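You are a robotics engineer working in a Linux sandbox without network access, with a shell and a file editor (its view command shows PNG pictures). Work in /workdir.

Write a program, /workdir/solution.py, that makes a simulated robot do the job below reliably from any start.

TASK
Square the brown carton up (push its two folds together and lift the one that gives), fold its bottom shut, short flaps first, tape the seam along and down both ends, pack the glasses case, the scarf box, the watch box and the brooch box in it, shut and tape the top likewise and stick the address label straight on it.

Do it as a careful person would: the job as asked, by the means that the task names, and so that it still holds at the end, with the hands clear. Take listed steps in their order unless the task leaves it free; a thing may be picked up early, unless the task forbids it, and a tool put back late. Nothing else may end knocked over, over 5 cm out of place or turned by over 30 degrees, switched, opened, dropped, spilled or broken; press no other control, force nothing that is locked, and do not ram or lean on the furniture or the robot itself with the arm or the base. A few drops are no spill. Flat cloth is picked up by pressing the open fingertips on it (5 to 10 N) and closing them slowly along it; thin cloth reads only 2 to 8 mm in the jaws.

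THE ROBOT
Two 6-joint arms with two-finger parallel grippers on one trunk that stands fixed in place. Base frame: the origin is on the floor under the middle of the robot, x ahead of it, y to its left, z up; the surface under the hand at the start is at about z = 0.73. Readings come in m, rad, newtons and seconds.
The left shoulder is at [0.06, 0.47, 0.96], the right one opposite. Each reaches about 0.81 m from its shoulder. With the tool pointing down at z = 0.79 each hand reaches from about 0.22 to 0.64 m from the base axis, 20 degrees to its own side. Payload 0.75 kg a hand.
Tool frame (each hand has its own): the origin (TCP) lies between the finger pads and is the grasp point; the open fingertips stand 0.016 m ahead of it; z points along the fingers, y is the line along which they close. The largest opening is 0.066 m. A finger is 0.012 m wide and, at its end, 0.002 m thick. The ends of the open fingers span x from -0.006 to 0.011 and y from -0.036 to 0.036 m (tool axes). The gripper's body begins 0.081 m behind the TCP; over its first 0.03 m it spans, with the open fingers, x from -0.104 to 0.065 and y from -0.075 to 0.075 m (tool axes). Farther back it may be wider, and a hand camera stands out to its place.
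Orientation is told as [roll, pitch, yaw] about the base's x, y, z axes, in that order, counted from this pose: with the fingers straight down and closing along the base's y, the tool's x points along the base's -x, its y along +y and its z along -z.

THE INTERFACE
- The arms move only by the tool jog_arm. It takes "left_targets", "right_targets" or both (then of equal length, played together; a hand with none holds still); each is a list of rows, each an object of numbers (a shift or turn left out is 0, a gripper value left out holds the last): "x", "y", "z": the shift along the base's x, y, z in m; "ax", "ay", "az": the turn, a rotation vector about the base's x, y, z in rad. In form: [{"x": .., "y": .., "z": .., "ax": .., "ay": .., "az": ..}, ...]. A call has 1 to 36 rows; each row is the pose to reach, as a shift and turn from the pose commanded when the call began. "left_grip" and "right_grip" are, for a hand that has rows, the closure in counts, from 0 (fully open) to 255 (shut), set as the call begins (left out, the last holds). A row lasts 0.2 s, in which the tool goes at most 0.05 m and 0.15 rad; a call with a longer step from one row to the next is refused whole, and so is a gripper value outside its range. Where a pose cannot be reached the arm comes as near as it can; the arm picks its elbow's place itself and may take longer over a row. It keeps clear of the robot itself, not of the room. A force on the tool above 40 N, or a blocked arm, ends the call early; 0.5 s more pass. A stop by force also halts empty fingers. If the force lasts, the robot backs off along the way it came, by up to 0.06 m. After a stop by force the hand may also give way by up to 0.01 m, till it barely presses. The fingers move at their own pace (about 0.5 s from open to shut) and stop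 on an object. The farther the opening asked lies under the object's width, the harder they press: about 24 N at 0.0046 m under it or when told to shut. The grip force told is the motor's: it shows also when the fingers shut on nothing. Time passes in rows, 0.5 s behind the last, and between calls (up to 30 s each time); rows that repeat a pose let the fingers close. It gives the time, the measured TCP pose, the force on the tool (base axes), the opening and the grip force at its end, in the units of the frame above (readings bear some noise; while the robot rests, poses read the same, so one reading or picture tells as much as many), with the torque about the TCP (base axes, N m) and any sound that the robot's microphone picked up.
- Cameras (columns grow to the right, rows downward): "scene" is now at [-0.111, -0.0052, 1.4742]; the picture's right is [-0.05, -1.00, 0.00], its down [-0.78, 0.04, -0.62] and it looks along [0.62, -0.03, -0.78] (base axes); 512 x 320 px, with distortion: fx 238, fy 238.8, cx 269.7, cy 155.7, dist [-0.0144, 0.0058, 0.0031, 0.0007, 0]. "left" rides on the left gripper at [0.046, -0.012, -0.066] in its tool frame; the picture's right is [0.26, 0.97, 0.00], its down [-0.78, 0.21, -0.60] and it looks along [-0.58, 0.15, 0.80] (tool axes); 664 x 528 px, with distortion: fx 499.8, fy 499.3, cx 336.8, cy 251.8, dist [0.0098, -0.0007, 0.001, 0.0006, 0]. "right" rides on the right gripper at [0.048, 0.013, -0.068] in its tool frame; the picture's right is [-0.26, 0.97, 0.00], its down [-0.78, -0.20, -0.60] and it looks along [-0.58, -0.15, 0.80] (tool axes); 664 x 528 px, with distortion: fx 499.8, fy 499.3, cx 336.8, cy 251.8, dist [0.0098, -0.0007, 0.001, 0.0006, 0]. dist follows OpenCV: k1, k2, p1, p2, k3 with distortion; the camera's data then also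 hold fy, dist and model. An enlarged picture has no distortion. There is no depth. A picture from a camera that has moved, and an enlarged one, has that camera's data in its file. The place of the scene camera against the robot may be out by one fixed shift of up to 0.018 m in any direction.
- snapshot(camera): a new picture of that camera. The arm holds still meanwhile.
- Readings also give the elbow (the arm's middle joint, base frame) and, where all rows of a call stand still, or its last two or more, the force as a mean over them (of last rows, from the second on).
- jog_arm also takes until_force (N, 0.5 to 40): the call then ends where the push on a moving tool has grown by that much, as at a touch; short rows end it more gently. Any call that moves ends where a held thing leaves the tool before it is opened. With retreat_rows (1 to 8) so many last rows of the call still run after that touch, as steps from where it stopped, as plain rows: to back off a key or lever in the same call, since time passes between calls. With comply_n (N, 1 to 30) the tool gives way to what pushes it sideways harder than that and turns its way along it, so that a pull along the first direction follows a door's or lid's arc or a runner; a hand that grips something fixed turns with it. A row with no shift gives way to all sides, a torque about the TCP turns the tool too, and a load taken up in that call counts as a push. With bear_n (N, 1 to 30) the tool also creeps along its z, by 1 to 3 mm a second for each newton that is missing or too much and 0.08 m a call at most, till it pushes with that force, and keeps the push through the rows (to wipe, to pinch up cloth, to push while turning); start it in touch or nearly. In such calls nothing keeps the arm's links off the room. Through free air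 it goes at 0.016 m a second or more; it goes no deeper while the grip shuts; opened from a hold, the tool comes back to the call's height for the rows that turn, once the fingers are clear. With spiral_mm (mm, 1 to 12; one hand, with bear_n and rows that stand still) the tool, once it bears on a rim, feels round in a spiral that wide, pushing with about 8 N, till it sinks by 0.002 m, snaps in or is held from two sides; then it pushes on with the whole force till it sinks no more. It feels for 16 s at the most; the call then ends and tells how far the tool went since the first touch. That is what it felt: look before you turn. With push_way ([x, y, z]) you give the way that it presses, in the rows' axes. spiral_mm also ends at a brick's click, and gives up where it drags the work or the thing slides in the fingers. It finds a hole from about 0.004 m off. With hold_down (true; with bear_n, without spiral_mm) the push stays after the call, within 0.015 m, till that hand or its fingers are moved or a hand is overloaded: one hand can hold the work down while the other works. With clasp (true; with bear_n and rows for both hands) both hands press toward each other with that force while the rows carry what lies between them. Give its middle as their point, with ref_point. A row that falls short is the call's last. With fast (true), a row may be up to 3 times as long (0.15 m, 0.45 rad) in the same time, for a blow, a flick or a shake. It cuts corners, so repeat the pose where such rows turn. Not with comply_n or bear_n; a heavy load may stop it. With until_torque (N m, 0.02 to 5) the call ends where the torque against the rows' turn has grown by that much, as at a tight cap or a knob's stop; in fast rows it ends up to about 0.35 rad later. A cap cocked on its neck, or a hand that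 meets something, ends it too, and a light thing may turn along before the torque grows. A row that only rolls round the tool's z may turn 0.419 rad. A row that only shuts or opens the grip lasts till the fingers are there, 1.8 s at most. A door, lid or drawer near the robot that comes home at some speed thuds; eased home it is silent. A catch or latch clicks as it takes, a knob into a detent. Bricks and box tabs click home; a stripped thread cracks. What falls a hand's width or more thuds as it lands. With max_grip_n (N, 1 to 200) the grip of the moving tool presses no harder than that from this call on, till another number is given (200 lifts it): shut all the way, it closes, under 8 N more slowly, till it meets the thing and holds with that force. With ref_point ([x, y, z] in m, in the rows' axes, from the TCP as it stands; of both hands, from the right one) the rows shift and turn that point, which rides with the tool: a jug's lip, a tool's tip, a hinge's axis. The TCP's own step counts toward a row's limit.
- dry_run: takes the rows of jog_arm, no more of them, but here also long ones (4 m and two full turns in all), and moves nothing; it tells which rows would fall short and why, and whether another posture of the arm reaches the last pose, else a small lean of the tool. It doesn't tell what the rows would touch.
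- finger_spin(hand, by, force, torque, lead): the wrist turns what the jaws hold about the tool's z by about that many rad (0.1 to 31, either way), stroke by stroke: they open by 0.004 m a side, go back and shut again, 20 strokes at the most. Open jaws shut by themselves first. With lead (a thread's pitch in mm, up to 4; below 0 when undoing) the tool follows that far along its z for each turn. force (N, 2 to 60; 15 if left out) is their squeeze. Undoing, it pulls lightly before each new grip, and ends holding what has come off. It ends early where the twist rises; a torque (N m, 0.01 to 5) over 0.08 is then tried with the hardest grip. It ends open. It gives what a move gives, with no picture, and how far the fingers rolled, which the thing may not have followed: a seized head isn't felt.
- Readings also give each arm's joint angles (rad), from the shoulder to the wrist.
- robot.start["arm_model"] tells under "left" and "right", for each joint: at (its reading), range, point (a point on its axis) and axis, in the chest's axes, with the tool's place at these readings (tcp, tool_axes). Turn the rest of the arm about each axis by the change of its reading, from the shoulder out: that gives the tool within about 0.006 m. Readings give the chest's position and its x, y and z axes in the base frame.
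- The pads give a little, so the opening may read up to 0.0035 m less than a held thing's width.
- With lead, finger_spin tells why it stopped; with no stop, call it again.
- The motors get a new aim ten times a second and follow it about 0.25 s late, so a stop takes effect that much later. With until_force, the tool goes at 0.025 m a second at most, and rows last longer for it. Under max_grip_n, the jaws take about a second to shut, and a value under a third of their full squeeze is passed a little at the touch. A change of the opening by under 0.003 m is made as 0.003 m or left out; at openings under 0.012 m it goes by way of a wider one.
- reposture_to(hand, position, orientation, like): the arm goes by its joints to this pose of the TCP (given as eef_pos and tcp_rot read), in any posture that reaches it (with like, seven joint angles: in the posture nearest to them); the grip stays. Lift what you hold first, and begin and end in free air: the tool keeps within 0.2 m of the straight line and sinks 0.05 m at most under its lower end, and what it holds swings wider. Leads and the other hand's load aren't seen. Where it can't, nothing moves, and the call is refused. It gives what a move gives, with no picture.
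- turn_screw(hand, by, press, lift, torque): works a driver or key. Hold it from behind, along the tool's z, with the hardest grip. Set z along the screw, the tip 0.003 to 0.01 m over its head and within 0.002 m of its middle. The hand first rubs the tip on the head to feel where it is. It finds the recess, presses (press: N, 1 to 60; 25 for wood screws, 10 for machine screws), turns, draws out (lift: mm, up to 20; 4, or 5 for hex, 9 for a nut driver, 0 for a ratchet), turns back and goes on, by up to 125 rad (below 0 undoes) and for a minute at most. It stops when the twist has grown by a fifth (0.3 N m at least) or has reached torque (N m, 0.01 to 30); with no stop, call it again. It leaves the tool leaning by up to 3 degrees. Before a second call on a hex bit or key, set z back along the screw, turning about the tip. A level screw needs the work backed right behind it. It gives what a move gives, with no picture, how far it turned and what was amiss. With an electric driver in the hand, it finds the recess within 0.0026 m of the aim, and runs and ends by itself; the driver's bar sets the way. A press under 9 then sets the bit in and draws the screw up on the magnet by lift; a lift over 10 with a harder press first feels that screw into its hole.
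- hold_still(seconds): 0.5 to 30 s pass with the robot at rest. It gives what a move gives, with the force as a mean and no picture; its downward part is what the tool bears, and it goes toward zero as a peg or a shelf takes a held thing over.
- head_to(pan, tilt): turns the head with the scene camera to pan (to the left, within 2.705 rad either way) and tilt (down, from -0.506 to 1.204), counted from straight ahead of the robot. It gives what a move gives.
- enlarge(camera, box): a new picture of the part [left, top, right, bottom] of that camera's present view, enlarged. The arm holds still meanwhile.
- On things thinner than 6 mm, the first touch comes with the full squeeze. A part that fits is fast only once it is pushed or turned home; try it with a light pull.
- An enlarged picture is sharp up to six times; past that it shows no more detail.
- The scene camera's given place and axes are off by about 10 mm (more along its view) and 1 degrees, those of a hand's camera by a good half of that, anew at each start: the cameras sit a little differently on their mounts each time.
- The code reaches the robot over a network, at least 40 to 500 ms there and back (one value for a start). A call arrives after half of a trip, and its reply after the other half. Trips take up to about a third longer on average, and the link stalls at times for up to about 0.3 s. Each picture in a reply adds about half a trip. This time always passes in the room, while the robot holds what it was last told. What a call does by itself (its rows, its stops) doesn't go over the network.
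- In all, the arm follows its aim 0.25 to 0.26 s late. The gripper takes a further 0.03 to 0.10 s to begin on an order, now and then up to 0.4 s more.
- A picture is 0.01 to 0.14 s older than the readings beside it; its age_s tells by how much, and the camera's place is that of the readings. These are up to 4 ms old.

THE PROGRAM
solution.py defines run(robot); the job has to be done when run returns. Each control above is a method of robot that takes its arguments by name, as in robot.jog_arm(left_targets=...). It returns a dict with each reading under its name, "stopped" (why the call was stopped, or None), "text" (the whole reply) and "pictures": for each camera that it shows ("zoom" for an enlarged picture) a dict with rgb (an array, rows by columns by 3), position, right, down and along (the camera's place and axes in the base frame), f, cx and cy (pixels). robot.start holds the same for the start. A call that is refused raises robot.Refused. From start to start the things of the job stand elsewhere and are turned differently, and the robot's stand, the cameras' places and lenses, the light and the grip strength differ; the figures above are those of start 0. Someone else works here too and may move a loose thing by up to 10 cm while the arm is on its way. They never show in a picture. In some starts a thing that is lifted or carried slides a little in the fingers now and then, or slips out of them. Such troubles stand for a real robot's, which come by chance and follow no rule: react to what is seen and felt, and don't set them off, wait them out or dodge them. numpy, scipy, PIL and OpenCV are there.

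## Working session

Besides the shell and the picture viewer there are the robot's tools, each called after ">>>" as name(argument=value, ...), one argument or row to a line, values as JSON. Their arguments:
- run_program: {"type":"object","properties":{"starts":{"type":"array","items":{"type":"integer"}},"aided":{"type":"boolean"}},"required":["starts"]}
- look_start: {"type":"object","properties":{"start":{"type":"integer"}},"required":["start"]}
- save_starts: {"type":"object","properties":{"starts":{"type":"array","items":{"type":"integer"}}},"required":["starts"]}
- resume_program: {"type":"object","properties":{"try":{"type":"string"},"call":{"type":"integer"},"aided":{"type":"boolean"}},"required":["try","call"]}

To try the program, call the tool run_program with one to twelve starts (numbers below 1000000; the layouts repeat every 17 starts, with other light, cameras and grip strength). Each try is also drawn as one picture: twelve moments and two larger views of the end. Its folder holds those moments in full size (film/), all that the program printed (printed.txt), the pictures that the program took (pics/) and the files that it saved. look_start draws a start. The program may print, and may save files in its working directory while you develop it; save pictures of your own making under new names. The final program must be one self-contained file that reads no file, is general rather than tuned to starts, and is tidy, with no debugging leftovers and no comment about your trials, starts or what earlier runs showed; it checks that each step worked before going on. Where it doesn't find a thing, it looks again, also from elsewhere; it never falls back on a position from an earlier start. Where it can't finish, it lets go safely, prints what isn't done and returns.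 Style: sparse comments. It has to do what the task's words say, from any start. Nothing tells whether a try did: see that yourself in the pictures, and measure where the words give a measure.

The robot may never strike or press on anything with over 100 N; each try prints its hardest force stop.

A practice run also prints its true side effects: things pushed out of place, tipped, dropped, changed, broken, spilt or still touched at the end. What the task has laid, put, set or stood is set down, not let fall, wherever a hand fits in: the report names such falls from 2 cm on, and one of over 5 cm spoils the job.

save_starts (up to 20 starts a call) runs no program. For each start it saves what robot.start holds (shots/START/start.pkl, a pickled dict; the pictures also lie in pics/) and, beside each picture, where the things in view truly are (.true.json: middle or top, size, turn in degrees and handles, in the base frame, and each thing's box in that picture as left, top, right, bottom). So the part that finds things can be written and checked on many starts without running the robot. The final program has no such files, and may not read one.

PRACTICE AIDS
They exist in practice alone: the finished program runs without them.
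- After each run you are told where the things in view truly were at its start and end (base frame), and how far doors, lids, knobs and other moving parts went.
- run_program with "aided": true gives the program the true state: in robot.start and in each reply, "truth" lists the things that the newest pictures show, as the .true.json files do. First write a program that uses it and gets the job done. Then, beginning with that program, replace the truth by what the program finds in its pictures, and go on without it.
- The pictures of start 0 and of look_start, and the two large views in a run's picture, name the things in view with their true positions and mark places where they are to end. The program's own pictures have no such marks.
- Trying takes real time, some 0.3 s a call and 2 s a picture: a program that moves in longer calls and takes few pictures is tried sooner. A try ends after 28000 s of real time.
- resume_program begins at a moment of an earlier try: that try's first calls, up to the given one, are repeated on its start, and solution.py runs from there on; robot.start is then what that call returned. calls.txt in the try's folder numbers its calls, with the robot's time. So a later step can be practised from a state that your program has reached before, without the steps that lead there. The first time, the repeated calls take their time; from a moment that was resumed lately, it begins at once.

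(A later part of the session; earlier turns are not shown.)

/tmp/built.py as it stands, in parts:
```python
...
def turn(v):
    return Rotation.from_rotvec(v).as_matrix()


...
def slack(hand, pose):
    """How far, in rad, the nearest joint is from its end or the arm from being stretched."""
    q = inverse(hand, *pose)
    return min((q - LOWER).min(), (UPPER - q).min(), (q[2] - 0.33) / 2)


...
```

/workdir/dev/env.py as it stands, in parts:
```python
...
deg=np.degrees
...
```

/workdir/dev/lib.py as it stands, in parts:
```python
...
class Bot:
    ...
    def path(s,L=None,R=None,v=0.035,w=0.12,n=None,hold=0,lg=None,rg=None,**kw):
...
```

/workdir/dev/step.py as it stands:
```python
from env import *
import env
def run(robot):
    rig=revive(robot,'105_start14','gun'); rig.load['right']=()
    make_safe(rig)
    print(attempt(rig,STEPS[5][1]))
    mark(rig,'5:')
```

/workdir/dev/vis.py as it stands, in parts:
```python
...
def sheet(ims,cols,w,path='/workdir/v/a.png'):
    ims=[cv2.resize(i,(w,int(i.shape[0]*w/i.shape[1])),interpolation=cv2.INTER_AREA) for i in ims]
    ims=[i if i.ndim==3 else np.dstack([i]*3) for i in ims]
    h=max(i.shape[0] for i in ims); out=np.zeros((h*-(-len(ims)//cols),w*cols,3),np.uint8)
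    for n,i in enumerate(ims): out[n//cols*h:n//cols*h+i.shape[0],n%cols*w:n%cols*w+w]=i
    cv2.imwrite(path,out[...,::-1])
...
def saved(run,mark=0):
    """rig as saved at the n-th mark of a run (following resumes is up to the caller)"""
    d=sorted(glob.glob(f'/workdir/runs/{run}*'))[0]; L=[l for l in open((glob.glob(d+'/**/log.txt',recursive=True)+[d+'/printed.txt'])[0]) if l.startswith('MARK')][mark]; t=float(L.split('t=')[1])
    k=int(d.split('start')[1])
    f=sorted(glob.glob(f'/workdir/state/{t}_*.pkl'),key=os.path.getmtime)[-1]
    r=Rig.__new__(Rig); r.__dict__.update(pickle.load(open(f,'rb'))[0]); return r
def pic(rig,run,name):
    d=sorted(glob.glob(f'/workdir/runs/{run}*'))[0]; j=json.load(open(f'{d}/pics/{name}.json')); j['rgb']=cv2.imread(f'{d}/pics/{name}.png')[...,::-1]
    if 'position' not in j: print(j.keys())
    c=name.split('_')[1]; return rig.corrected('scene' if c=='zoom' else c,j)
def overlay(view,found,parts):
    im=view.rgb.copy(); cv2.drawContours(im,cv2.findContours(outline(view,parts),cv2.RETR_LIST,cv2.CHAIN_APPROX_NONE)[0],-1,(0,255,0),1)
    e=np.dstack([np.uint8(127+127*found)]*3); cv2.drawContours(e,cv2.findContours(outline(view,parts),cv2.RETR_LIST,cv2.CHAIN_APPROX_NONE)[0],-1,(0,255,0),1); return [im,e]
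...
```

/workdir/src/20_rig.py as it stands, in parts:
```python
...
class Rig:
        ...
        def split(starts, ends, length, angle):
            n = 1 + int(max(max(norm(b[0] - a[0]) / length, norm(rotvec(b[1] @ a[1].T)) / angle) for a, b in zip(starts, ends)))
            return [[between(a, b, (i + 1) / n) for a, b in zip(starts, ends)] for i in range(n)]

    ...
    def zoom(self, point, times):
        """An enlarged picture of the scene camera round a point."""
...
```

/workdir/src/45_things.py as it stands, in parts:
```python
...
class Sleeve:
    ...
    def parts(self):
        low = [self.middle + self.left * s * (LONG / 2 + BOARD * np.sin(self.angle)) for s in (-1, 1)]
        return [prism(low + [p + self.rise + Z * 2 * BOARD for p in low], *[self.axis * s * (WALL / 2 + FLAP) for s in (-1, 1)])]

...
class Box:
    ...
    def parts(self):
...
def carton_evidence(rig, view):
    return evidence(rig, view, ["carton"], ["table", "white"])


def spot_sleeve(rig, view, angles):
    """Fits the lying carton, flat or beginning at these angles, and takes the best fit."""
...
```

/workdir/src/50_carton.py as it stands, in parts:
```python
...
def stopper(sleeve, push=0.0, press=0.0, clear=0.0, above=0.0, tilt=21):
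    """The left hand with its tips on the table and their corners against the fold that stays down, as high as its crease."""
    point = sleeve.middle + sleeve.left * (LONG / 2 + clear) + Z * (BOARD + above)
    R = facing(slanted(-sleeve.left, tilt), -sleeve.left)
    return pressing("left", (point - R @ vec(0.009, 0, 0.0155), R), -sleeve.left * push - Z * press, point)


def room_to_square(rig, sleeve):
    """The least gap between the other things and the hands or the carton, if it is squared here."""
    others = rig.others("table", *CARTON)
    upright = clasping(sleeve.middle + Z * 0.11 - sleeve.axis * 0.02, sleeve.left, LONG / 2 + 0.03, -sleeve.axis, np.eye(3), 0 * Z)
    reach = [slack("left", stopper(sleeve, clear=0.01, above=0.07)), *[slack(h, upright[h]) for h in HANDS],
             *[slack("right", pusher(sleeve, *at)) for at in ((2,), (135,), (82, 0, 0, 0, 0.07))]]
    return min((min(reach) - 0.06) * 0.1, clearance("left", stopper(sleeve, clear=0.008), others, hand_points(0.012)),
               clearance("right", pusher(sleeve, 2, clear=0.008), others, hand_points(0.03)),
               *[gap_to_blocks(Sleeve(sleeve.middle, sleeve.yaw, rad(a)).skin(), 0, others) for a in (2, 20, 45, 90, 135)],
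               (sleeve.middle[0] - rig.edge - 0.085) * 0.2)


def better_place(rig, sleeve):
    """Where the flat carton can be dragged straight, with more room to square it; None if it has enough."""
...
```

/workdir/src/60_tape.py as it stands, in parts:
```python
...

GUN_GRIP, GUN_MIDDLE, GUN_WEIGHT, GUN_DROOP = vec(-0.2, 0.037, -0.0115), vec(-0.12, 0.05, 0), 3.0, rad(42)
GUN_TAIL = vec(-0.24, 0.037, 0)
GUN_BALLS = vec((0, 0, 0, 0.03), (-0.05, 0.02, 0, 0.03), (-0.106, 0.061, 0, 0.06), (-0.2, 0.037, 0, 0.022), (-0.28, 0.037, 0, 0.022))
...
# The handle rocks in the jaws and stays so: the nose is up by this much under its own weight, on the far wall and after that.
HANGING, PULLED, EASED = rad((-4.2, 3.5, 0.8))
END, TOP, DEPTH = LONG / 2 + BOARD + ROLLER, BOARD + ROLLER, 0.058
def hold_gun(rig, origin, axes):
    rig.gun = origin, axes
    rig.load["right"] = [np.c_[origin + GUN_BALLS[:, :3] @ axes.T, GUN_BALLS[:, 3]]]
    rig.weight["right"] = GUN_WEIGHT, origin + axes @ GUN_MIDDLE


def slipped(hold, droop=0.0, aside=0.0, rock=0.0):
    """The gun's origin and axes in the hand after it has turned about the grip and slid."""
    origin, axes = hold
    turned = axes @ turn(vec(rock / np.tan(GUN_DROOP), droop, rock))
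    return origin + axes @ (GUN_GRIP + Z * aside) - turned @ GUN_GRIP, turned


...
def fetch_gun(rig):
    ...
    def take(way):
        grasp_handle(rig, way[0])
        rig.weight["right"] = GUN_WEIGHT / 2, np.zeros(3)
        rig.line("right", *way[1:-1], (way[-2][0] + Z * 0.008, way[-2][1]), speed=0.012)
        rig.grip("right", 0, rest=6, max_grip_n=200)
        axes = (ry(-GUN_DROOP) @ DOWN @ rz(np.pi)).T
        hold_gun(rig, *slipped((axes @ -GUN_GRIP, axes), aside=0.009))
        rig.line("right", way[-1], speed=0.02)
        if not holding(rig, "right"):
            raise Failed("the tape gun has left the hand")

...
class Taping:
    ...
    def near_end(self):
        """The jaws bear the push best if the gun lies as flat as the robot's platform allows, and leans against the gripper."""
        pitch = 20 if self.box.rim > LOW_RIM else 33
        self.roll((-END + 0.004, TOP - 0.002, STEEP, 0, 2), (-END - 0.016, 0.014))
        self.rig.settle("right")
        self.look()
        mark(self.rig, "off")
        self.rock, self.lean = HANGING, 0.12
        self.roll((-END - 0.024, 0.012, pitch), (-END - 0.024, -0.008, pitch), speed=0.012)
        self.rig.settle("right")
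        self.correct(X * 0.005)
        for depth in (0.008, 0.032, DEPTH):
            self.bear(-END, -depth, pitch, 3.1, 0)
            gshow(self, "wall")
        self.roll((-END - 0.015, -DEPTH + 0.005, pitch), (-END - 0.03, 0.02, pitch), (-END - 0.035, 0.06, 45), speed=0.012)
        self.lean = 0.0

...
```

View /workdir/v/a.png

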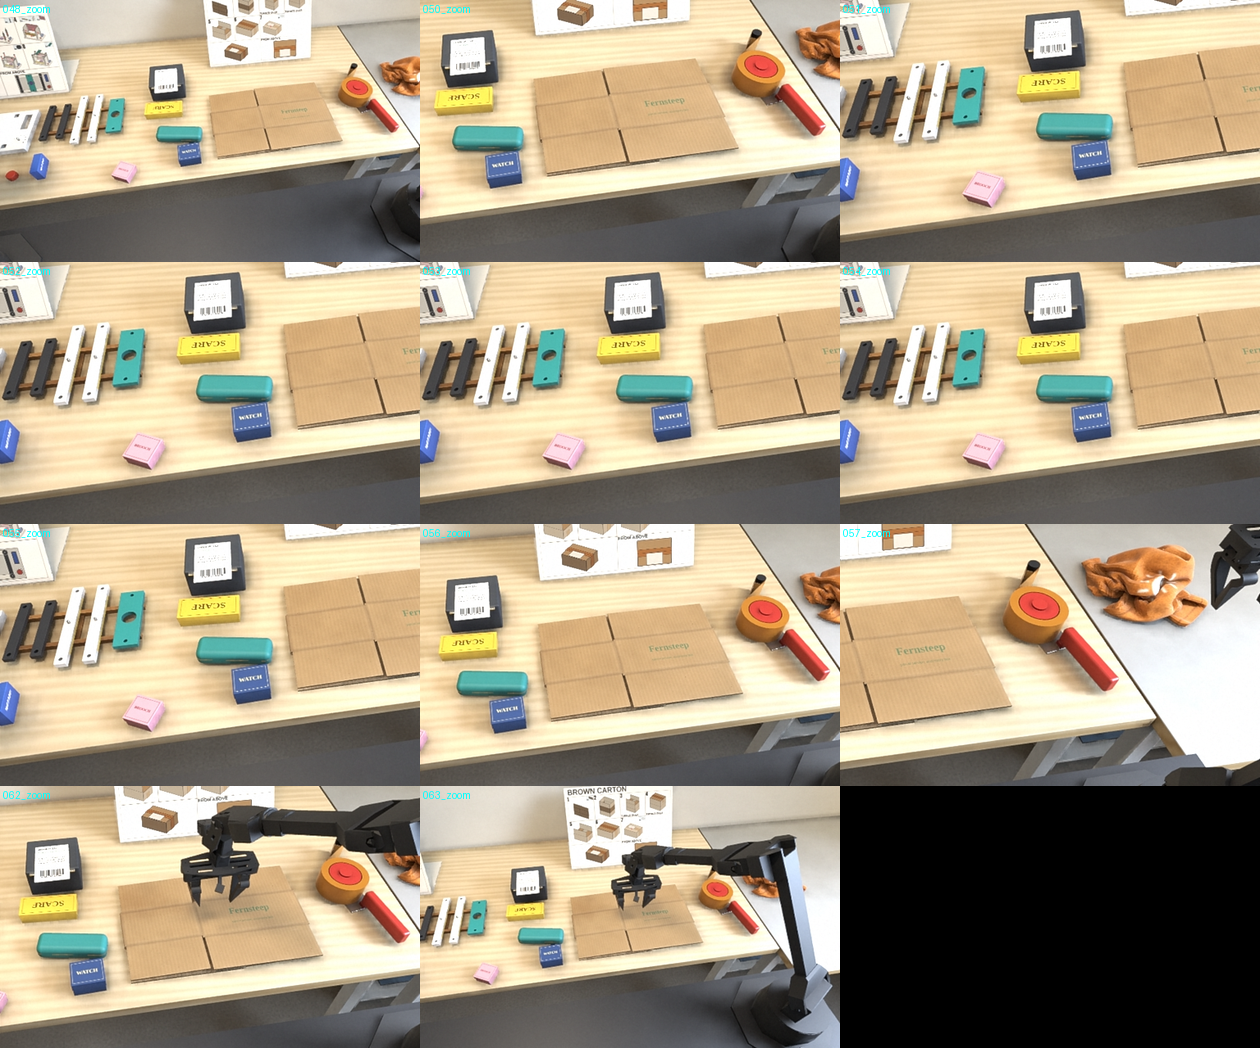

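```bash
cd /workdir && python - <<'E'
import re
p='src/50_carton.py'; s=open(p).read()
s=s.replace('''reach = [slack("left", stopper(sleeve, clear=0.01, above=0.07)), *[slack(h, upright[h]) for h in HANDS],''','''reach = [slack("left", stopper(sleeve, clear=-0.01)), *[slack(h, upright[h]) for h in HANDS],''')
open(p,'w').write(s)
E
cat > dev/t40.py <<'E'
from vis import *
for d in sorted(glob.glob('/workdir/runs/10[45]_*'),key=lambda d:int(d.split('start')[1])%17):
    n=os.path.basename(d)
    try: r=saved(n,0)
    except Exception as e: print(n,'-'); continue
    s=r.things['carton']; t=better_place(r,s)
    u=t or s
    print(n,int(n.split('start')[1])%17,s.middle[:2],round(deg(s.yaw)),'%.4f'%room_to_square(r,s),t and (t.middle[:2],round(room_to_square(r,t),4)),'slack %.2f %.2f'%(slack("left", stopper(u)),slack("left", stopper(u,10,3))))
E
cd dev && python t40.py
```

```text
104_start0 0 [ 0.348 -0.173] 101 -0.0138 (array([ 0.358, -0.173]), np.float64(-0.0038)) slack 0.27 0.27
105_start18 1 [ 0.435 -0.142] 90 0.0061 None slack 0.21 0.21
104_start1 1 [ 0.434 -0.142] 89 0.0061 None slack 0.20 0.20
104_start2 -
105_start19 2 [ 0.45  -0.083] 97 -0.0023 (array([ 0.43 , -0.083]), np.float64(0.005)) slack 0.40 0.40
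104_start3 3 [ 0.47  -0.126] 92 -0.0183 (array([ 0.37 , -0.136]), np.float64(0.006)) slack 0.37 0.37
105_start20 3 [ 0.482 -0.144] 90 -0.0079 (array([ 0.432, -0.154]), np.float64(0.0085)) slack 0.18 0.18
104_start4 4 [ 0.45  -0.083] 97 -0.0023 (array([ 0.43 , -0.083]), np.float64(0.005)) slack 0.40 0.40
105_start21 4 [ 0.484 -0.148] 89 -0.0131 (array([ 0.424, -0.158]), np.float64(0.0091)) slack 0.18 0.18
104_start5 5 [ 0.488 -0.141] 90 -0.0089 (array([ 0.438, -0.151]), np.float64(0.0078)) slack 0.18 0.17
105_start22 5 [ 0.488 -0.14 ] 91 -0.0076 (array([ 0.428, -0.16 ]), np.float64(0.0083)) slack 0.18 0.18
105_start23 6 [ 0.496 -0.143] 90 -0.0178 (array([ 0.426, -0.163]), np.float64(0.0076)) slack 0.17 0.17
104_start6 6 [ 0.496 -0.142] 91 -0.0143 (array([ 0.426, -0.162]), np.float64(0.0082)) slack 0.18 0.18
104_start7 7 [ 0.305 -0.181] 103 -0.0549 (array([ 0.365, -0.131]), np.float64(-0.0057)) slack 0.32 0.32
105_start25 8 [ 0.485 -0.137] 91 -0.0057 (array([ 0.445, -0.157]), np.float64(0.0041)) slack 0.14 0.14
104_start8 8 [ 0.486 -0.144] 90 -0.0104 (array([ 0.426, -0.164]), np.float64(0.006)) slack 0.16 0.16
104_start9 9 [ 0.416 -0.103] 117 -0.0090 (array([ 0.436, -0.083]), np.float64(0.0007)) slack 0.08 0.08
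104_start10 10 [ 0.47  -0.126] 92 -0.0183 (array([ 0.37 , -0.136]), np.float64(0.006)) slack 0.37 0.37
104_start11 11 [ 0.484 -0.155] 88 -0.0260 (array([ 0.434, -0.135]), np.float64(0.0114)) slack 0.21 0.21
105_start12 12 [ 0.531 -0.184] 87 -0.0256 (array([ 0.391, -0.194]), np.float64(0.0014)) slack 0.13 0.13
105_start13 13 [ 0.484 -0.195] 104 -0.0260 (array([ 0.484, -0.175]), np.float64(-0.0053)) slack 0.08 0.08
105_start14 14 [ 0.442 -0.092] 88 0.0003 (array([ 0.382, -0.112]), np.float64(0.011)) slack 0.38 0.38
105_start15 15 [ 0.484 -0.148] 89 -0.0131 (array([ 0.424, -0.158]), np.float64(0.0091)) slack 0.18 0.18
105_start16 16 [ 0.483 -0.149] 89 -0.0138 (array([ 0.443, -0.139]), np.float64(0.0096)) slack 0.19 0.19
```

```bash
cd /workdir && ls runs/105_start25/pics/*zoom.png | xargs -n1 basename | sed -n 12,30p | tr '\n' ' '; cat > dev/t41.py <<'E'
from vis import *
r=saved('105_start25',0); ims=[]
for f in sorted(glob.glob('/workdir/runs/105_start25/pics/*zoom.png'),key=lambda f:int(os.path.basename(f).split('_')[0]))[12:24]:
    n=os.path.basename(f)[:-4]; v=pic(r,'105_start25',n); s=spot_sleeve(r,v,[FLAT])
    print(n,s and (s.middle[:2],round(deg(s.yaw)),round(room_to_square(r,s),4),(lambda t:t and t.middle[:2])(better_place(r,s))))
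    ims.append(overlay(v,carton_evidence(r,v),s.parts())[0] if s else v.rgb)
sheet(ims,4,330)
E
cd dev && python t41.py
```

```text
062_zoom.png 063_zoom.png 071_zoom.png 074_zoom.png 080_zoom.png 082_zoom.png 098_zoom.png 100_zoom.png 111_zoom.png 113_zoom.png 115_zoom.png 118_zoom.png 120_zoom.png 124_zoom.png 126_zoom.png 135_zoom.png 138_zoom.png 148_zoom.png 150_zoom.png 063_zoom (array([ 0.484, -0.136]), 90, np.float64(-0.0057), array([ 0.444, -0.156]))
071_zoom (array([ 0.506, -0.161]), 91, np.float64(-0.0259), array([ 0.416, -0.161]))
074_zoom (array([ 0.505, -0.161]), 91, np.float64(-0.0259), array([ 0.415, -0.161]))
080_zoom (array([ 0.497, -0.153]), 90, np.float64(-0.026), array([ 0.417, -0.163]))
082_zoom None
098_zoom (array([ 0.497, -0.151]), 90, np.float64(-0.026), array([ 0.417, -0.161]))
100_zoom None
111_zoom (array([ 0.499, -0.154]), 90, np.float64(-0.026), array([ 0.429, -0.164]))
113_zoom (array([ 0.497, -0.153]), 90, np.float64(-0.026), array([ 0.417, -0.163]))
115_zoom (array([ 0.496, -0.15 ]), 91, np.float64(-0.026), array([ 0.406, -0.16 ]))
118_zoom (array([ 0.496, -0.15 ]), 91, np.float64(-0.026), array([ 0.406, -0.16 ]))
120_zoom (array([ 0.496, -0.149]), 91, np.float64(-0.026), array([ 0.406, -0.159]))
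```

```bash
cd /workdir && python - <<'E'
p='src/60_tape.py'; s=open(p).read()
s=s.replace("HANGING, PULLED, EASED = rad((-4.2, 3.5, 0.8))","HANGING, PULLED, EASED = rad((-3.5, 5.5, 0.3))")
s=s.replace("turned = axes @ turn(vec(rock / np.tan(GUN_DROOP), droop, rock))","turned = axes @ turn(vec(-rock * np.tan(GUN_DROOP), droop, rock))")
s=s.replace("axes = (ry(-GUN_DROOP) @ DOWN @ rz(np.pi)).T\n        hold_gun(rig, *slipped((axes @ -GUN_GRIP, axes), aside=0.009))",
"axes = (ry(-GUN_DROOP) @ DOWN @ rz(np.pi)).T @ rx(GUN_CANT)\n        hold_gun(rig, *slipped((axes @ -GUN_GRIP, axes), aside=0.009))")
s=s.replace("GUN_GRIP, GUN_MIDDLE, GUN_WEIGHT, GUN_DROOP = vec(-0.2, 0.037, -0.0115), vec(-0.12, 0.05, 0), 3.0, rad(42)\nGUN_TAIL = vec(-0.24, 0.037, 0)",
"GUN_GRIP, GUN_TAIL, GUN_MIDDLE = vec((-0.2, 0.037, -0.0115), (-0.24, 0.037, 0), (-0.12, 0.05, 0))\nGUN_WEIGHT, GUN_DROOP, GUN_CANT = 3.0, rad(42), rad(-6)")
s=s.replace("self.rock, self.lean = HANGING, 0.12","self.rock, self.lean = HANGING, 0.09")
open(p,'w').write(s)
E
printf 'import job\ndef run(robot):\n    job.run(robot)\n' > dev/step.py; cat src/70_pack.py src/80_label.py; grep -n "flipped = " src/*.py
```

```text
# Packing

SLOTS = {"glasses case": (-0.035, 0.034), "scarf box": (-0.042, -0.034), "watch box": (0.07, -0.034), "brooch box": (0.078, 0.034)}
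ITEM_GRIP = 8
FLOOR = TABLE + 2 * BOARD


def item_grasp(item, turned, tilt):
    """The hand on an item, leaning by tilt toward its camera's side."""
    R = rz(item.yaw + turned + np.pi) @ DOWN @ ry(tilt)
    return item.middle + Z * (item.height - 0.012) - 0.008 * R[:, 2], R


def fits(hand, pose, blocks, margin=0.004):
    """Whether the hand can come straight down to this pose."""
    return min(slack(hand, (pose[0] + Z * up, pose[1])) for up in (0, 0.07)) > 0.06 and clearance(hand, pose, blocks) > margin


def holds(item, blocks, hands=HANDS, tilts=sorted(range(-40, 35, 5), key=abs), margin=0.004):
    return ((hand, (turned, rad(tilt))) for tilt in tilts for turned in np.arange(0, 2 * np.pi, item.period) for hand in hands
            if fits(hand, item_grasp(item, turned, rad(tilt)), blocks, margin))


def packing_hold(item, blocks, margin=0.004):
    return next(holds(item, blocks, ["right"], (0, 10, 20)[::1 if item.length > 0.1 else -1], margin), None)


def relay(rig, item):
    """A hand, its hold and a free place for the item, from where the right hand can pack it."""
    blocks = rig.others("table", item.name)
    grips = list(holds(item, blocks))
    places = [item.moved((x, y), a) for x in np.arange(rig.edge + 0.035, 0.47, 0.02) for y in np.arange(-0.02, 0.17, 0.02)
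              for a in np.arange(8) * np.pi / 8] if grips else []
    places.sort(key=lambda p: norm((p.middle - vec(rig.edge + 0.07, 0.06, TABLE)) * (1, 0.7, 0)))
    for place in places:
        if place.skin()[:, 0].min() > rig.edge - 0.015 and gap_to_blocks(place.skin(), 0.016, blocks) > 0 and packing_hold(place, blocks, 0.01):
            for (hand, hold), flip in itertools.product(grips, (0, np.pi)):
                if fits(hand, item_grasp(place, hold[0] + flip, hold[1]), blocks, 0.006):
                    return hand, hold, item.moved(place.middle, place.yaw + flip)
    return None


def dragging(item, turned, tilt, move, share=0.0, up=0.0):
    """Both fingertips on an item's top, toward its trailing side, so that it does not tip."""
    point = item.middle + move * share - unit(move) * 0.007 + Z * (item.height + up)
    return tip_at(point, rz(item.yaw + turned + np.pi / 2) @ DOWN @ ry(tilt))


def freeing(rig, items):
    """An item, a hand, its hold and a short drag after which the item can be taken."""
    for (far, margin), item in itertools.product(((0.03, 0.01), (0.05, 0.01), (0.08, 0.008), (0.12, 0.005), (0.05, 0.004)), items):
        blocks, skin = rig.others("table", item.name), item.skin()
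        for move in sorted(RING * far, key=lambda m: m[0] + 0.3 * m[1]):
            gaps = [gap_to_blocks(skin + move * t, 0, blocks) for t in np.linspace(0, 1, 6)]
            if min(gaps) > min(gaps[0], 0.004) - 0.002 and item.middle[0] + move[0] > rig.edge + 0.04 \
                    and any(holds(item.moved(item.middle + move, item.yaw), blocks, margin=margin)):
                for tilt, turned, hand in itertools.product(rad((0, 10, -10, 15, -15, 20, -20)), (0, np.pi), HANDS):
                    if all(fits(hand, dragging(item, turned, tilt, move, t), blocks, 0.002) for t in (0, 1)):
                        return item, hand, (turned, tilt, move)
    return None


def hover_over(rig, hand, item, grasp, opening):
    """Brings the hand over an item. Gives the item as the hand's camera sees it, if the grasp still fits there."""
    rig.park(HANDS[1 - HANDS.index(hand)])
    for _ in range(3):
        p, R = grasp(item)
        rig.go(hand, (p + Z * 0.06, R), grip=opening)
        view = rig.look(hand)
        found = item_evidence(rig, view, item.name)
        seen = fit_item(view, found, item, 0.003, stay=40)[0]
        print("   hover", ((seen.middle - item.middle)[:2] * 1000).round(1), np.degrees(seen.yaw - item.yaw).round(1), vec(edge_match(view, found, seen.parts())).round(2))  #dev
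        if min(edge_match(view, found, seen.parts()) - vec(0.85, 0.1)) < 0:
            seen = find_item(rig, item.name, item.middle, [hand])
            seen = seen.moved(seen.middle, item.yaw + wrap(seen.yaw - item.yaw, item.period))
        if apart(keep(rig, seen), item) < 0.008:
            return seen
        if seen.size != item.size or not fits(hand, grasp(seen), rig.others("table", item.name), 0):
            break
        item = seen
    rig.park(hand)
    return None


def drag_free(rig, item, hand, hold):
    def tips(share, up=0.0, press=0.0):
        p, R = dragging(item, *hold, share, up)
        return pressing(hand, (p, R), (unit(hold[2]) * 0.4 * share - Z) * press, p + 0.016 * R[:, 2])

    item = hover_over(rig, hand, item, lambda seen: dragging(seen, *hold), item.length * 0.45)
    if item:
        rig.line(hand, tips(0, 0.01), speed=0.02)
        rig.settle(hand)
        rig.line(hand, tips(0), tips(0, 0, 4), tips(1, 0, 4), speed=0.007, rest=2)
        rig.note("dragged")
        rig.line(hand, tips(1), tips(1, 0.06), speed=0.012)


def corners_in_hand(item, hold):
    p, R = item_grasp(item, *hold)
    return (slab(item.middle, item.yaw, item.length, item.width, TABLE, TABLE + item.height) - p) @ R


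def slot_pose(box, item, hold):
    """The hand leans away from the walls: the long things go to the near end and the small ones to the far end."""
    along, across = SLOTS[item.name]
    small = along > 0
    R = turn(box.along * rad(12) * np.sign(across)) @ rz(box.yaw + np.pi * small) @ DOWN @ ry(max(hold[1], rad(21) * small))
    corners = corners_in_hand(item, hold) @ R.T
    point = box.at(along, across) - corners.mean(0)
    return vec(point[0], point[1], FLOOR + 0.004 - corners[:, 2].min()), R


def holding(rig, hand):
    return len(rig.load[hand]) > 0 and rig.width(hand) > 0.012


def take(rig, hand, item, hold):
    """Tells whether the item is in the hand."""
    item = hover_over(rig, hand, item, lambda seen: item_grasp(seen, *hold), FULL)
    if not item:
        return False
    p, R = item_grasp(item, *hold)
    rig.line(hand, (p + Z * 0.03, R), speed=0.02)
    rig.settle(hand, within=0.0015)
    rig.line(hand, (p, R), speed=0.01, rest=1)
    rig.note("touch")
    if rig.pose(hand)[0][2] > p[2] + 0.007 or abs(rig.grip(hand, 0, rest=8, max_grip_n=ITEM_GRIP) - item.width) > 0.007:
        rig.grip(hand, FULL)
        rig.line(hand, (p + Z * 0.07, R), speed=0.02)
        rig.park(hand)
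        return False
    corners = corners_in_hand(item, hold)
    rig.load[hand] = [np.c_[[corners[[0, 1, 4, 5]].mean(0), corners.mean(0), corners[[2, 3, 6, 7]].mean(0)], np.full(3, 0.03)]]
    del rig.blocks[item.name]
    rig.line(hand, (p + Z * 0.07, R), speed=0.015)
    rig.note("lifted")
    return True


def let_go(rig, hand, item):
    if not holding(rig, hand):
        raise Failed(f"the {item.name} has left the hand")
    rig.grip(hand, min(item.width + 0.009, FULL), rest=3)
    rig.load[hand] = ()


def put_down(rig, hand, place, hold):
    p, R = item_grasp(place, *hold)
    rig.go(hand, (p + Z * 0.07, R), pace=0.7)
    rig.line(hand, (p + Z * 0.015, R), speed=0.015)
    rig.settle(hand)
    rig.line(hand, (p + Z * 0.001, R), speed=0.008)
    let_go(rig, hand, keep(rig, place))
    rig.line(hand, (p + Z * 0.07, R), speed=0.02)


def put_in(rig, item, hold):
    def over(box):
        p, R = slot_pose(box, item, hold)
        inward = box.at(0, 0) - box.at(*(SLOTS[item.name] * vec(0.4, 0.7)))
        return vec(p[0], p[1], box.rim + FLAP + 0.06) + inward, R

    box = approach(rig.things["carton"], lambda b: rig.go("right", over(b), pace=0.7), lambda b: find_box(rig, b))
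    (high, _), (p, R) = over(box), slot_pose(box, item, hold)
    rig.line("right", (high - Z * 0.02, R), speed=0.015)
    rig.settle("right")
    rig.line("right", (high - Z * 0.09, R), (p + Z * 0.05, R), speed=0.015)
    rig.settle("right")
    rig.line("right", (p, R), speed=0.008, rest=1)
    rig.note("in")
    if rig.pose("right")[0][2] > p[2] + 0.015:
        raise Failed(f"the {item.name} does not go down into the carton")
    let_go(rig, "right", item)
    del rig.things[item.name]
    rig.line("right", (p + Z * 0.04, R), (high - Z * 0.09, R), (high, R), speed=0.02)
    rig.note("out")


def carry(rig, item, hand, hold, place=None):
    """Takes an item to a place on the table or into the carton; after a hitch it is tried again or set back."""
    if not take(rig, hand, item, hold):
        return
    for goal in (place, place, item):
        try:
            return put_down(rig, hand, goal, hold) if goal else put_in(rig, item, hold)
        except Failed as trouble:
            if not holding(rig, hand):
                raise
            print("Carrying on:", trouble)
            rig.resync(hand)
            rig.shift(hand, Z * max(0.97 - rig.aim[hand][0][2], 0), speed=0.02)
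    raise Failed(f"the {item.name} cannot be set down")


def seen_inside(rig, name):
    box = rig.things["carton"]
    inside = [slab(box.middle, box.yaw, LONG, SHORT, TABLE, box.rim)]
    view = rig.peer("right", box.at(0, 0, -WALL), [box.at(*at) for at in ((0, 0, 0.22), (-0.03, -0.03, 0.22), (0, -0.06, 0.25))])
    rig.park("right")
    return bool(view and patches(view, item_evidence(rig, view, name) * outline(view, inside), FLOOR + 0.03, 0.0008))


def items_left(rig):
    """Looks for the items that have not been packed. One that has slipped from the hand may lie in the carton."""
    view = rig.zoom(vec(0.43, 0.1, TABLE), 3)
    for name in [n for n in ITEMS if n in rig.things]:
        item = spot_item(rig, view, name)
        if item:
            keep(rig, item)
        elif name not in rig.blocks and seen_inside(rig, name):
            del rig.things[name]
        else:
            find_item(rig, name, rig.things[name].middle, HANDS)
    return sorted((rig.things[n] for n in ITEMS if n in rig.things), key=lambda i: norm(i.middle - vec(rig.edge + 0.04, 0.05, TABLE)))


def pack_next(rig, items):
    """Only the right hand reaches into the carton, so far items are first set nearer, and hemmed ones are first drawn free."""
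    for item in items:
        plan = packing_hold(item, rig.others("table", item.name))
        if plan:
            print("pack", item.name, np.degrees(plan[1]))  #dev
            return carry(rig, item, *plan)
    for item in items:
        plan = relay(rig, item)
        if plan:
            print("relay", item.name, plan[0], np.degrees(plan[1]), plan[2].middle, np.degrees(plan[2].yaw))  #dev
            carry(rig, item, *plan)
            return rig.park(plan[0])
    plan = freeing(rig, items)
    if plan:
        print("drag", plan[0].name, plan[1], plan[2][2][:2] * 100)  #dev
        drag_free(rig, *plan)
        return rig.park(*HANDS)
    box, aside = rig.things["carton"], free_place(rig, 0.39, -0.32, 0, LOW_RIM)
    if apart(box, aside) < 0.03:
        raise Failed("there is no way to take the " + " or the ".join(i.name for i in items))
    print("slide", "aside")  #dev
    return slide(rig, box, aside, (-1, 0))


def pack(rig):
    for _ in range(20):
        items = items_left(rig)
        if not items:
            return
        try:
            pack_next(rig, items)
        except Failed as trouble:
            print("Packing on:", trouble)
            rig.note("trouble")
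            rig.withdraw(*HANDS)
    raise Failed("the items cannot all be taken")


# Labelling

LABEL = "address label"
LABEL_ASIDE = 0.04


def label_pinch(label, skew, back=0.0, up=0.0):
    """The left hand with its jaws over and under the near end of a level label, whose cross axis stays level in them."""
    R = rz(label.yaw) @ ry(rad(28)) @ rz(skew) @ facing(X, Y)
    p, R = tip_at(label.middle - heading(label.yaw) * (label.length / 2 - 0.013 + back) + Z * (label.height + up), R)
    return p - R[:, 0] * 0.0025, R


def label_place(box):
    return Item(LABEL, box.at(0, LABEL_ASIDE), box.yaw, (*SIZES[LABEL][:2], box.rim + BOARD - TABLE))


def peel_label(rig, skew):
    """Takes the label by its overhanging end and lifts it off its feeder."""
    for up in (-0.002, 0, -0.004):
        label = approach(rig.things[LABEL], lambda seen: rig.go("left", label_pinch(seen, skew, 0.05, 0.005), grip=0.03),
                         lambda seen: find_item(rig, LABEL, seen.middle, ["left"]))
        rig.line("left", label_pinch(label, skew, 0.025, up), speed=0.02)
        rig.settle("left", within=0.001)
        rig.line("left", label_pinch(label, skew, 0, up), speed=0.01, rest=1)
        rig.grip("left", 0, rest=5, max_grip_n=200)
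        lshow(rig, "shut")
        rig.line("left", label_pinch(label, skew, 0, 0.03), label_pinch(label, skew, 0.01, 0.1), speed=0.01)
        rig.load["left"] = [vec([(0, -0.03, 0.06, 0.05)])]
        lshow(rig, "up")
        rig.go("left", label_pinch(label_place(rig.things["carton"]), skew, -0.028, 0.1), pace=0.6)
        view = rig.zoom(label.middle, 4)
        if item_evidence(rig, view, LABEL)[outline(view, label.parts()) > 0].mean() < 0:
            return
        rig.load["left"] = ()
    raise Failed("the label does not come off its feeder")


def stick_label(rig):
    def press(along, up, force=0.0):
        point = place.middle + box.along * along + Z * (place.height + up)
        return pressing("right", tip_at(point, facing(-Z, box.along)), -Z * force, point)

    def lay(back, up):
        return label_pinch(place, skew, back, up)

    label, box = find_item(rig, LABEL, rig.things[LABEL].middle, HANDS), find_box(rig, rig.things["carton"], free=HANDS)
    skew = max(rad(np.arange(-25, 6, 5)), key=lambda s: min(slack("left", label_pinch(at, s, *off)) for at in (label, label_place(box))
                                                            for off in ((0, 0), (0.05, 0), (0, 0.1))))
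    print("skew", np.degrees(skew))  #dev
    peel_label(rig, skew)
    box = find_box(rig, box)
    place = label_place(box)
    rig.line("left", lay(-0.028, 0.075), speed=0.01)
    rig.settle("left", within=0.001)
    rig.line("left", lay(-0.026, 0.062), lay(-0.016, 0.045), lay(-0.005, 0.025), lay(0, 0.008), speed=0.005, rest=1)
    rig.go("right", press(0.04, 0.04), grip=0.045)
    rig.settle("right")
    rig.line("right", press(0.04, 0), press(0.04, 0, 6), speed=0.008, rest=3)
    lshow(rig, "pressed")
    rig.line("left", lay(0, 0.012), grip=0.008, rest=3)
    rig.load["left"] = ()
    rig.line("left", lay(0.03, 0.012), speed=0.005, rest=1)
    rig.line("left", lay(0.05, 0.06), speed=0.02)
    rig.park("left")
    for along in (0.02, 0, -0.02, -0.04):
        rig.line("right", press(along + 0.02, 0.008), press(along, 0.008), press(along, 0), press(along, 0, 6), speed=0.01, rest=2)
    rig.line("right", press(-0.04, 0), press(-0.04, 0.06), speed=0.02)
    rig.park("right")
    lshow(rig, "done")
    place = label_place(find_box(rig, box))
    view = rig.zoom(place.middle + Z * place.height, 5)
    seen, (alike, _), _ = fit_item(view, item_evidence(rig, view, LABEL), place)
    print("label", alike, (seen.middle - place.middle) * 1000, np.degrees(seen.yaw - place.yaw))  #dev
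    if alike < 0.8 or abs(seen.yaw - place.yaw) > rad(5):
        raise Failed("the label does not lie flat and straight on the carton")
src/45_things.py:128:    name, flipped = "tape gun", False
src/45_things.py:131:        self.middle, self.yaw, self.flipped = vec(middle[0], middle[1], TABLE + 0.029 - 0.003 * flipped), yaw, flipped
```

>>> run_program(
  starts=[24,25,26,27,28,29,30,31,32,33,34,35],
  aided=true,
)

```text
start 24: the program ran to its end; ended at 1107 s after 678 calls; force stops 0; side effects: carton back top is still touched; picture: runs/110_start24/film.png
truly, at the start (base frame, m): glasses case middle [0.357, 0.092, 0.748], turned -89.0 degrees; brown carton inside top [0.258, -0.192, 0.818], turned -76.0 degrees; scarf box middle [0.433, 0.111, 0.745], turned -85.0 degrees; watch box middle [0.274, 0.158, 0.75], turned 4.0 degrees; brooch box middle [0.34, 0.301, 0.744], turned -82.0 degrees; address label middle [0.531, 0.078, 0.805], turned -76.0 degrees; label feeder middle [0.556, 0.084, 0.767], turned -76.0 degrees; brown carton left top flap middle [0.38, -0.126, 0.739], turned to 0.0 degrees (shut 90.0, open 0.0); brown carton left wall middle [0.293, -0.148, 0.739], turned to 2.0 degrees (shut 90.0, open 0.0); phone bridge middle [0.467, 0.295, 0.747], turned -90.0 degrees; brown carton back wall middle [0.342, -0.347, 0.742], turned to 178.0 degrees (shut 90.0, open 0.0); brown carton front top flap middle [0.392, -0.159, 0.732], turned to 0.0 degrees (shut 90.0, open 0.0); brown carton back top flap middle [0.433, -0.324, 0.742], turned to 0.0 degrees (shut 90.0, open 0.0); brown carton left bottom flap middle [0.205, -0.169, 0.739], turned to 0.0 degrees (shut 90.0, open 0.0); brown carton back bottom flap middle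 [0.251, -0.369, 0.742], turned to 0.0 degrees (shut 90.0, open 0.0); light bar middle [0.467, 0.359, 0.752], turned 0.0 degrees
truly, at the end (base frame, m): brown carton middle [0.386, -0.22, 0.782], turned 155.0 degrees; brown carton inside top [0.423, -0.142, 0.738], turned 155.0 degrees; scarf box middle [0.37, -0.16, 0.752], turned -24.0 degrees; address label middle [0.531, 0.078, 0.805], turned -76.0 degrees; brown carton back top flap middle [0.442, -0.102, 0.833], turned to 90.3 degrees (shut 90.0, open 0.0); brown carton back wall middle [0.46, -0.063, 0.782], turned to 90.1 degrees (shut 90.0, open 0.0); brown carton right top flap middle [0.352, -0.108, 0.829], turned to 90.0 degrees (shut 90.0, open 0.0); red tape gun middle [0.422, -0.527, 0.759], turned 19.0 degrees; brown carton back bottom flap middle [0.442, -0.102, 0.732], turned to 90.0 degrees (shut 90.0, open 0.0); brown carton left top flap middle [0.494, -0.175, 0.829], turned to 90.0 degrees (shut 90.0, open 0.0); brown carton front top flap middle [0.405, -0.181, 0.833], turned to 90.2 degrees (shut 90.0, open 0.0); brown carton right wall middle [0.313, -0.09, 0.782], turned to 89.9 degrees (shut 90.0, open 0.0); brown carton left wall middle [0.534, -0.193, 0.782], turned to 89.9 degrees (shut 90.0, open 0.0); label feeder middle [0.556, 0.084, 0.767], turned -76.0 degrees; orange t-shirt middle [0.49, -0.809, 0.76], its own corners (two of the hem, then the upper outer ends) [[0.503, -0.843, 0.737], [0.507, -0.816, 0.731], [0.575, -0.751, 0.731], [0.389, -0.837, 0.731]], the middle of its top edge [0.472, -0.765, 0.732], 21% lying open; phone bridge middle [0.467, 0.295, 0.747], turned -90.0 degrees
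truly, parts that move: brown carton left top flap turns from 90 (shut) to 0 (open) degrees: 0 at the start, 0 to 126.1 on the way, 90 at the end; brown carton left wall turns from 90 (shut) to 0 (open) degrees: 2 at the start, 2 to 135 on the way, 89.9 at the end; brown carton back wall turns from 90 (shut) to 0 (open) degrees: 178 at the start, 45 to 178 on the way, 90.1 at the end; brown carton front top flap turns from 90 (shut) to 0 (open) degrees: 0 at the start, -80.6 to 90.3 on the way, 90.2 at the end; brown carton back top flap turns from 90 (shut) to 0 (open) degrees: 0 at the start, -81.8 to 90.3 on the way, 90.3 at the end; brown carton left bottom flap turns from 90 (shut) to 0 (open) degrees: 0 at the start, 0 to 147.9 on the way, 89.7 at the end; brown carton back bottom flap turns from 90 (shut) to 0 (open) degrees: 0 at the start, -2 to 90.5 on the way, 90 at the end; brown carton front bottom flap turns from 90 (shut) to 0 (open) degrees: 0 at the start, -1.6 to 90.5 on the way, 90 at the end
MARK off call 661 t=1069.1
CRASH /90_job.py", line 71, in attempt

start 25: the program ran to its end; ended at 1434 s after 710 calls; force stops 0; side effects: none; picture: runs/110_start25/film.png
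truly, at the start (base frame, m): brown carton middle [0.487, -0.145, 0.732], turned -90.0 degrees; glasses case middle [0.451, 0.083, 0.748], turned 80.0 degrees; brown carton inside top [0.442, -0.145, 0.818], turned -90.0 degrees; scarf box middle [0.565, 0.132, 0.745], turned 87.0 degrees; watch box middle [0.367, 0.055, 0.75], turned -88.0 degrees; brooch box middle [0.34, 0.246, 0.744], turned -116.0 degrees; address label middle [0.65, 0.115, 0.805], turned -90.0 degrees; brown carton left bottom flap middle [0.397, -0.11, 0.739], turned to 0.0 degrees (shut 90.0, open 0.0); brown carton front bottom flap middle [0.393, -0.145, 0.732], turned to 0.0 degrees (shut 90.0, open 0.0); phone bridge middle [0.567, 0.295, 0.747], turned -90.0 degrees; brown carton left wall middle [0.487, -0.11, 0.739], turned to 2.0 degrees (shut 90.0, open 0.0); brown carton back bottom flap middle [0.393, -0.315, 0.742], turned to 0.0 degrees (shut 90.0, open 0.0); label feeder middle [0.676, 0.115, 0.767], turned -90.0 degrees; light bar middle [0.567, 0.359, 0.752], turned 0.0 degrees; brown carton back wall middle [0.487, -0.315, 0.742], turned to 178.0 degrees (shut 90.0, open 0.0); brown carton left top flap middle [0.577, -0.11, 0.739], turned to 0.0 degrees (shut 90.0, open 0.0)
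truly, at the end (base frame, m): brown carton middle [0.394, -0.177, 0.732], turned -79.0 degrees; glasses case middle [0.451, 0.083, 0.748], turned 80.0 degrees; brown carton inside top [0.35, -0.186, 0.818], turned -79.0 degrees; scarf box middle [0.565, 0.132, 0.745], turned 87.0 degrees; watch box middle [0.367, 0.055, 0.75], turned -88.0 degrees; brooch box middle [0.34, 0.246, 0.744], turned -116.0 degrees; address label middle [0.65, 0.115, 0.805], turned -90.0 degrees; battery pack middle [0.392, 0.49, 0.753], turned -86.0 degrees; purple turntable middle [0.382, 0.655, 0.739], turned -90.0 degrees; red tape gun middle [0.501, -0.566, 0.759], turned 10.0 degrees; side rail middle [0.567, 0.512, 0.747], turned -90.0 degrees; side rail middle [0.567, 0.462, 0.747], turned -90.0 degrees; light bar middle [0.567, 0.411, 0.752], turned 0.0 degrees; brown carton right bottom flap middle [0.345, -0.396, 0.735], turned to 0.0 degrees (shut 90.0, open 0.0); bar rest middle [0.567, 0.4, 0.736], turned -90.0 degrees; light bar middle [0.567, 0.359, 0.752], turned 0.0 degrees
truly, parts that move: brown carton left bottom flap turns from 90 (shut) to 0 (open) degrees: 0 at the start, 0 to 0 on the way, 0 at the end; brown carton front bottom flap turns from 90 (shut) to 0 (open) degrees: 0 at the start, 0 to 0 on the way, 0 at the end; brown carton left wall turns from 90 (shut) to 0 (open) degrees: 2 at the start, 2 to 2 on the way, 2 at the end; brown carton back bottom flap turns from 90 (shut) to 0 (open) degrees: 0 at the start, 0 to 0 on the way, 0 at the end; brown carton back wall turns from 90 (shut) to 0 (open) degrees: 178 at the start, 178 to 178 on the way, 178 at the end; brown carton left top flap turns from 90 (shut) to 0 (open) degrees: 0 at the start, 0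 to 0 on the way, 0 at the end; brown carton right bottom flap turns from 90 (shut) to 0 (open) degrees: -0 at the start, -0 to -0 on the way, 0 at the end; brown carton front top flap turns from 90 (shut) to 0 (open) degrees: 0 at the start, 0 to 0 on the way, 0 at the end
MARK 0:find_the_things cpu 12 call 47 t=95.4
FAILED square the carton up

start 26: the program ran to its end; ended at 1429 s after 853 calls; force stops 0; side effects: none; picture: runs/110_start26/film.png
truly, at the start (base frame, m): brown carton middle [0.421, -0.106, 0.732], turned -63.0 degrees; glasses case middle [0.422, 0.194, 0.748], turned -94.0 degrees; brown carton inside top [0.381, -0.126, 0.818], turned -63.0 degrees; scarf box middle [0.526, 0.178, 0.745], turned 94.0 degrees; watch box middle [0.317, 0.079, 0.75], turned 25.0 degrees; brooch box middle [0.319, 0.221, 0.744], turned -66.0 degrees; address label middle [0.616, 0.109, 0.805], turned -83.0 degrees; brown carton left bottom flap middle [0.325, -0.115, 0.739], turned to 0.0 degrees (shut 90.0, open 0.0); brown carton front bottom flap middle [0.338, -0.148, 0.732], turned to 0.0 degrees (shut 90.0, open 0.0); brown carton left wall middle [0.405, -0.074, 0.739], turned to 2.0 degrees (shut 90.0, open 0.0); brown carton back bottom flap middle [0.414, -0.3, 0.742], turned to 0.0 degrees (shut 90.0, open 0.0); brown carton back wall middle [0.498, -0.257, 0.742], turned to 178.0 degrees (shut 90.0, open 0.0); brown carton left top flap middle [0.486, -0.034, 0.739], turned to 0.0 degrees (shut 90.0, open 0.0); brown carton front top flap middle [0.505, -0.063, 0.732], turned to 0.0 degrees (shut 90.0, open 0.0); brown carton back top flap middle [0.582, -0.215, 0.742], turned to 0.0 degrees (shut 90.0, open 0.0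); phone bridge middle [0.517, 0.345, 0.747], turned -90.0 degrees
truly, at the end (base frame, m): brown carton middle [0.392, -0.242, 0.782], turned 154.0 degrees; brown carton inside top [0.43, -0.163, 0.738], turned 154.0 degrees; scarf box middle [0.382, -0.184, 0.752], turned -26.0 degrees; address label middle [0.447, -0.123, 0.835], turned -114.0 degrees; battery pack middle [0.342, 0.54, 0.753], turned -86.0 degrees; side rail middle [0.517, 0.512, 0.747], turned -90.0 degrees; light bar middle [0.517, 0.461, 0.752], turned 0.0 degrees; side rail middle [0.517, 0.562, 0.747], turned -90.0 degrees; light bar middle [0.517, 0.409, 0.752], turned 0.0 degrees; bar rest middle [0.517, 0.45, 0.736], turned -90.0 degrees; purple turntable middle [0.332, 0.705, 0.739], turned -90.0 degrees; phone bridge middle [0.517, 0.345, 0.747], turned -90.0 degrees; orange t-shirt middle [0.54, -0.759, 0.76], its own corners (two of the hem, then the upper outer ends) [[0.553, -0.793, 0.737], [0.557, -0.766, 0.731], [0.625, -0.701, 0.731], [0.439, -0.787, 0.731]], the middle of its top edge [0.522, -0.715, 0.732], 21% lying open; red tape gun middle [0.518, -0.471, 0.759], turned 20.0 degrees
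truly, parts that move: brown carton left bottom flap turns from 90 (shut) to 0 (open) degrees: 0 at the start, 0 to 147.4 on the way, 89.7 at the end; brown carton front bottom flap turns from 90 (shut) to 0 (open) degrees: 0 at the start, -1.4 to 90.4 on the way, 90 at the end; brown carton left wall turns from 90 (shut) to 0 (open) degrees: 2 at the start, 2 to 135 on the way, 89.8 at the end; brown carton back bottom flap turns from 90 (shut) to 0 (open) degrees: 0 at the start, -1.5 to 90.4 on the way, 90 at the end; brown carton back wall turns from 90 (shut) to 0 (open) degrees: 178 at the start, 45 to 178 on the way, 90.2 at the end; brown carton left top flap turns from 90 (shut) to 0 (open) degrees: 0 at the start, 0 to 126.1 on the way, 90 at the end; brown carton front top flap turns from 90 (shut) to 0 (open) degrees: 0 at the start, -83.5 to 90.3 on the way, 89.9 at the end; brown carton back top flap turns from 90 (shut) to 0 (open) degrees: 0 at the start, -81.9 to 90.3 on the way, 90.3 at the end
MARK 12:stick_the_label_on cpu 3 call 853 t=1428.7
label 0.9853124 [-1.797  4.355  0.   ] 1.6021200865206393

start 27: the program ran to its end; ended at 307 s after 153 calls; force stops 0; side effects: none; picture: runs/110_start27/film.png
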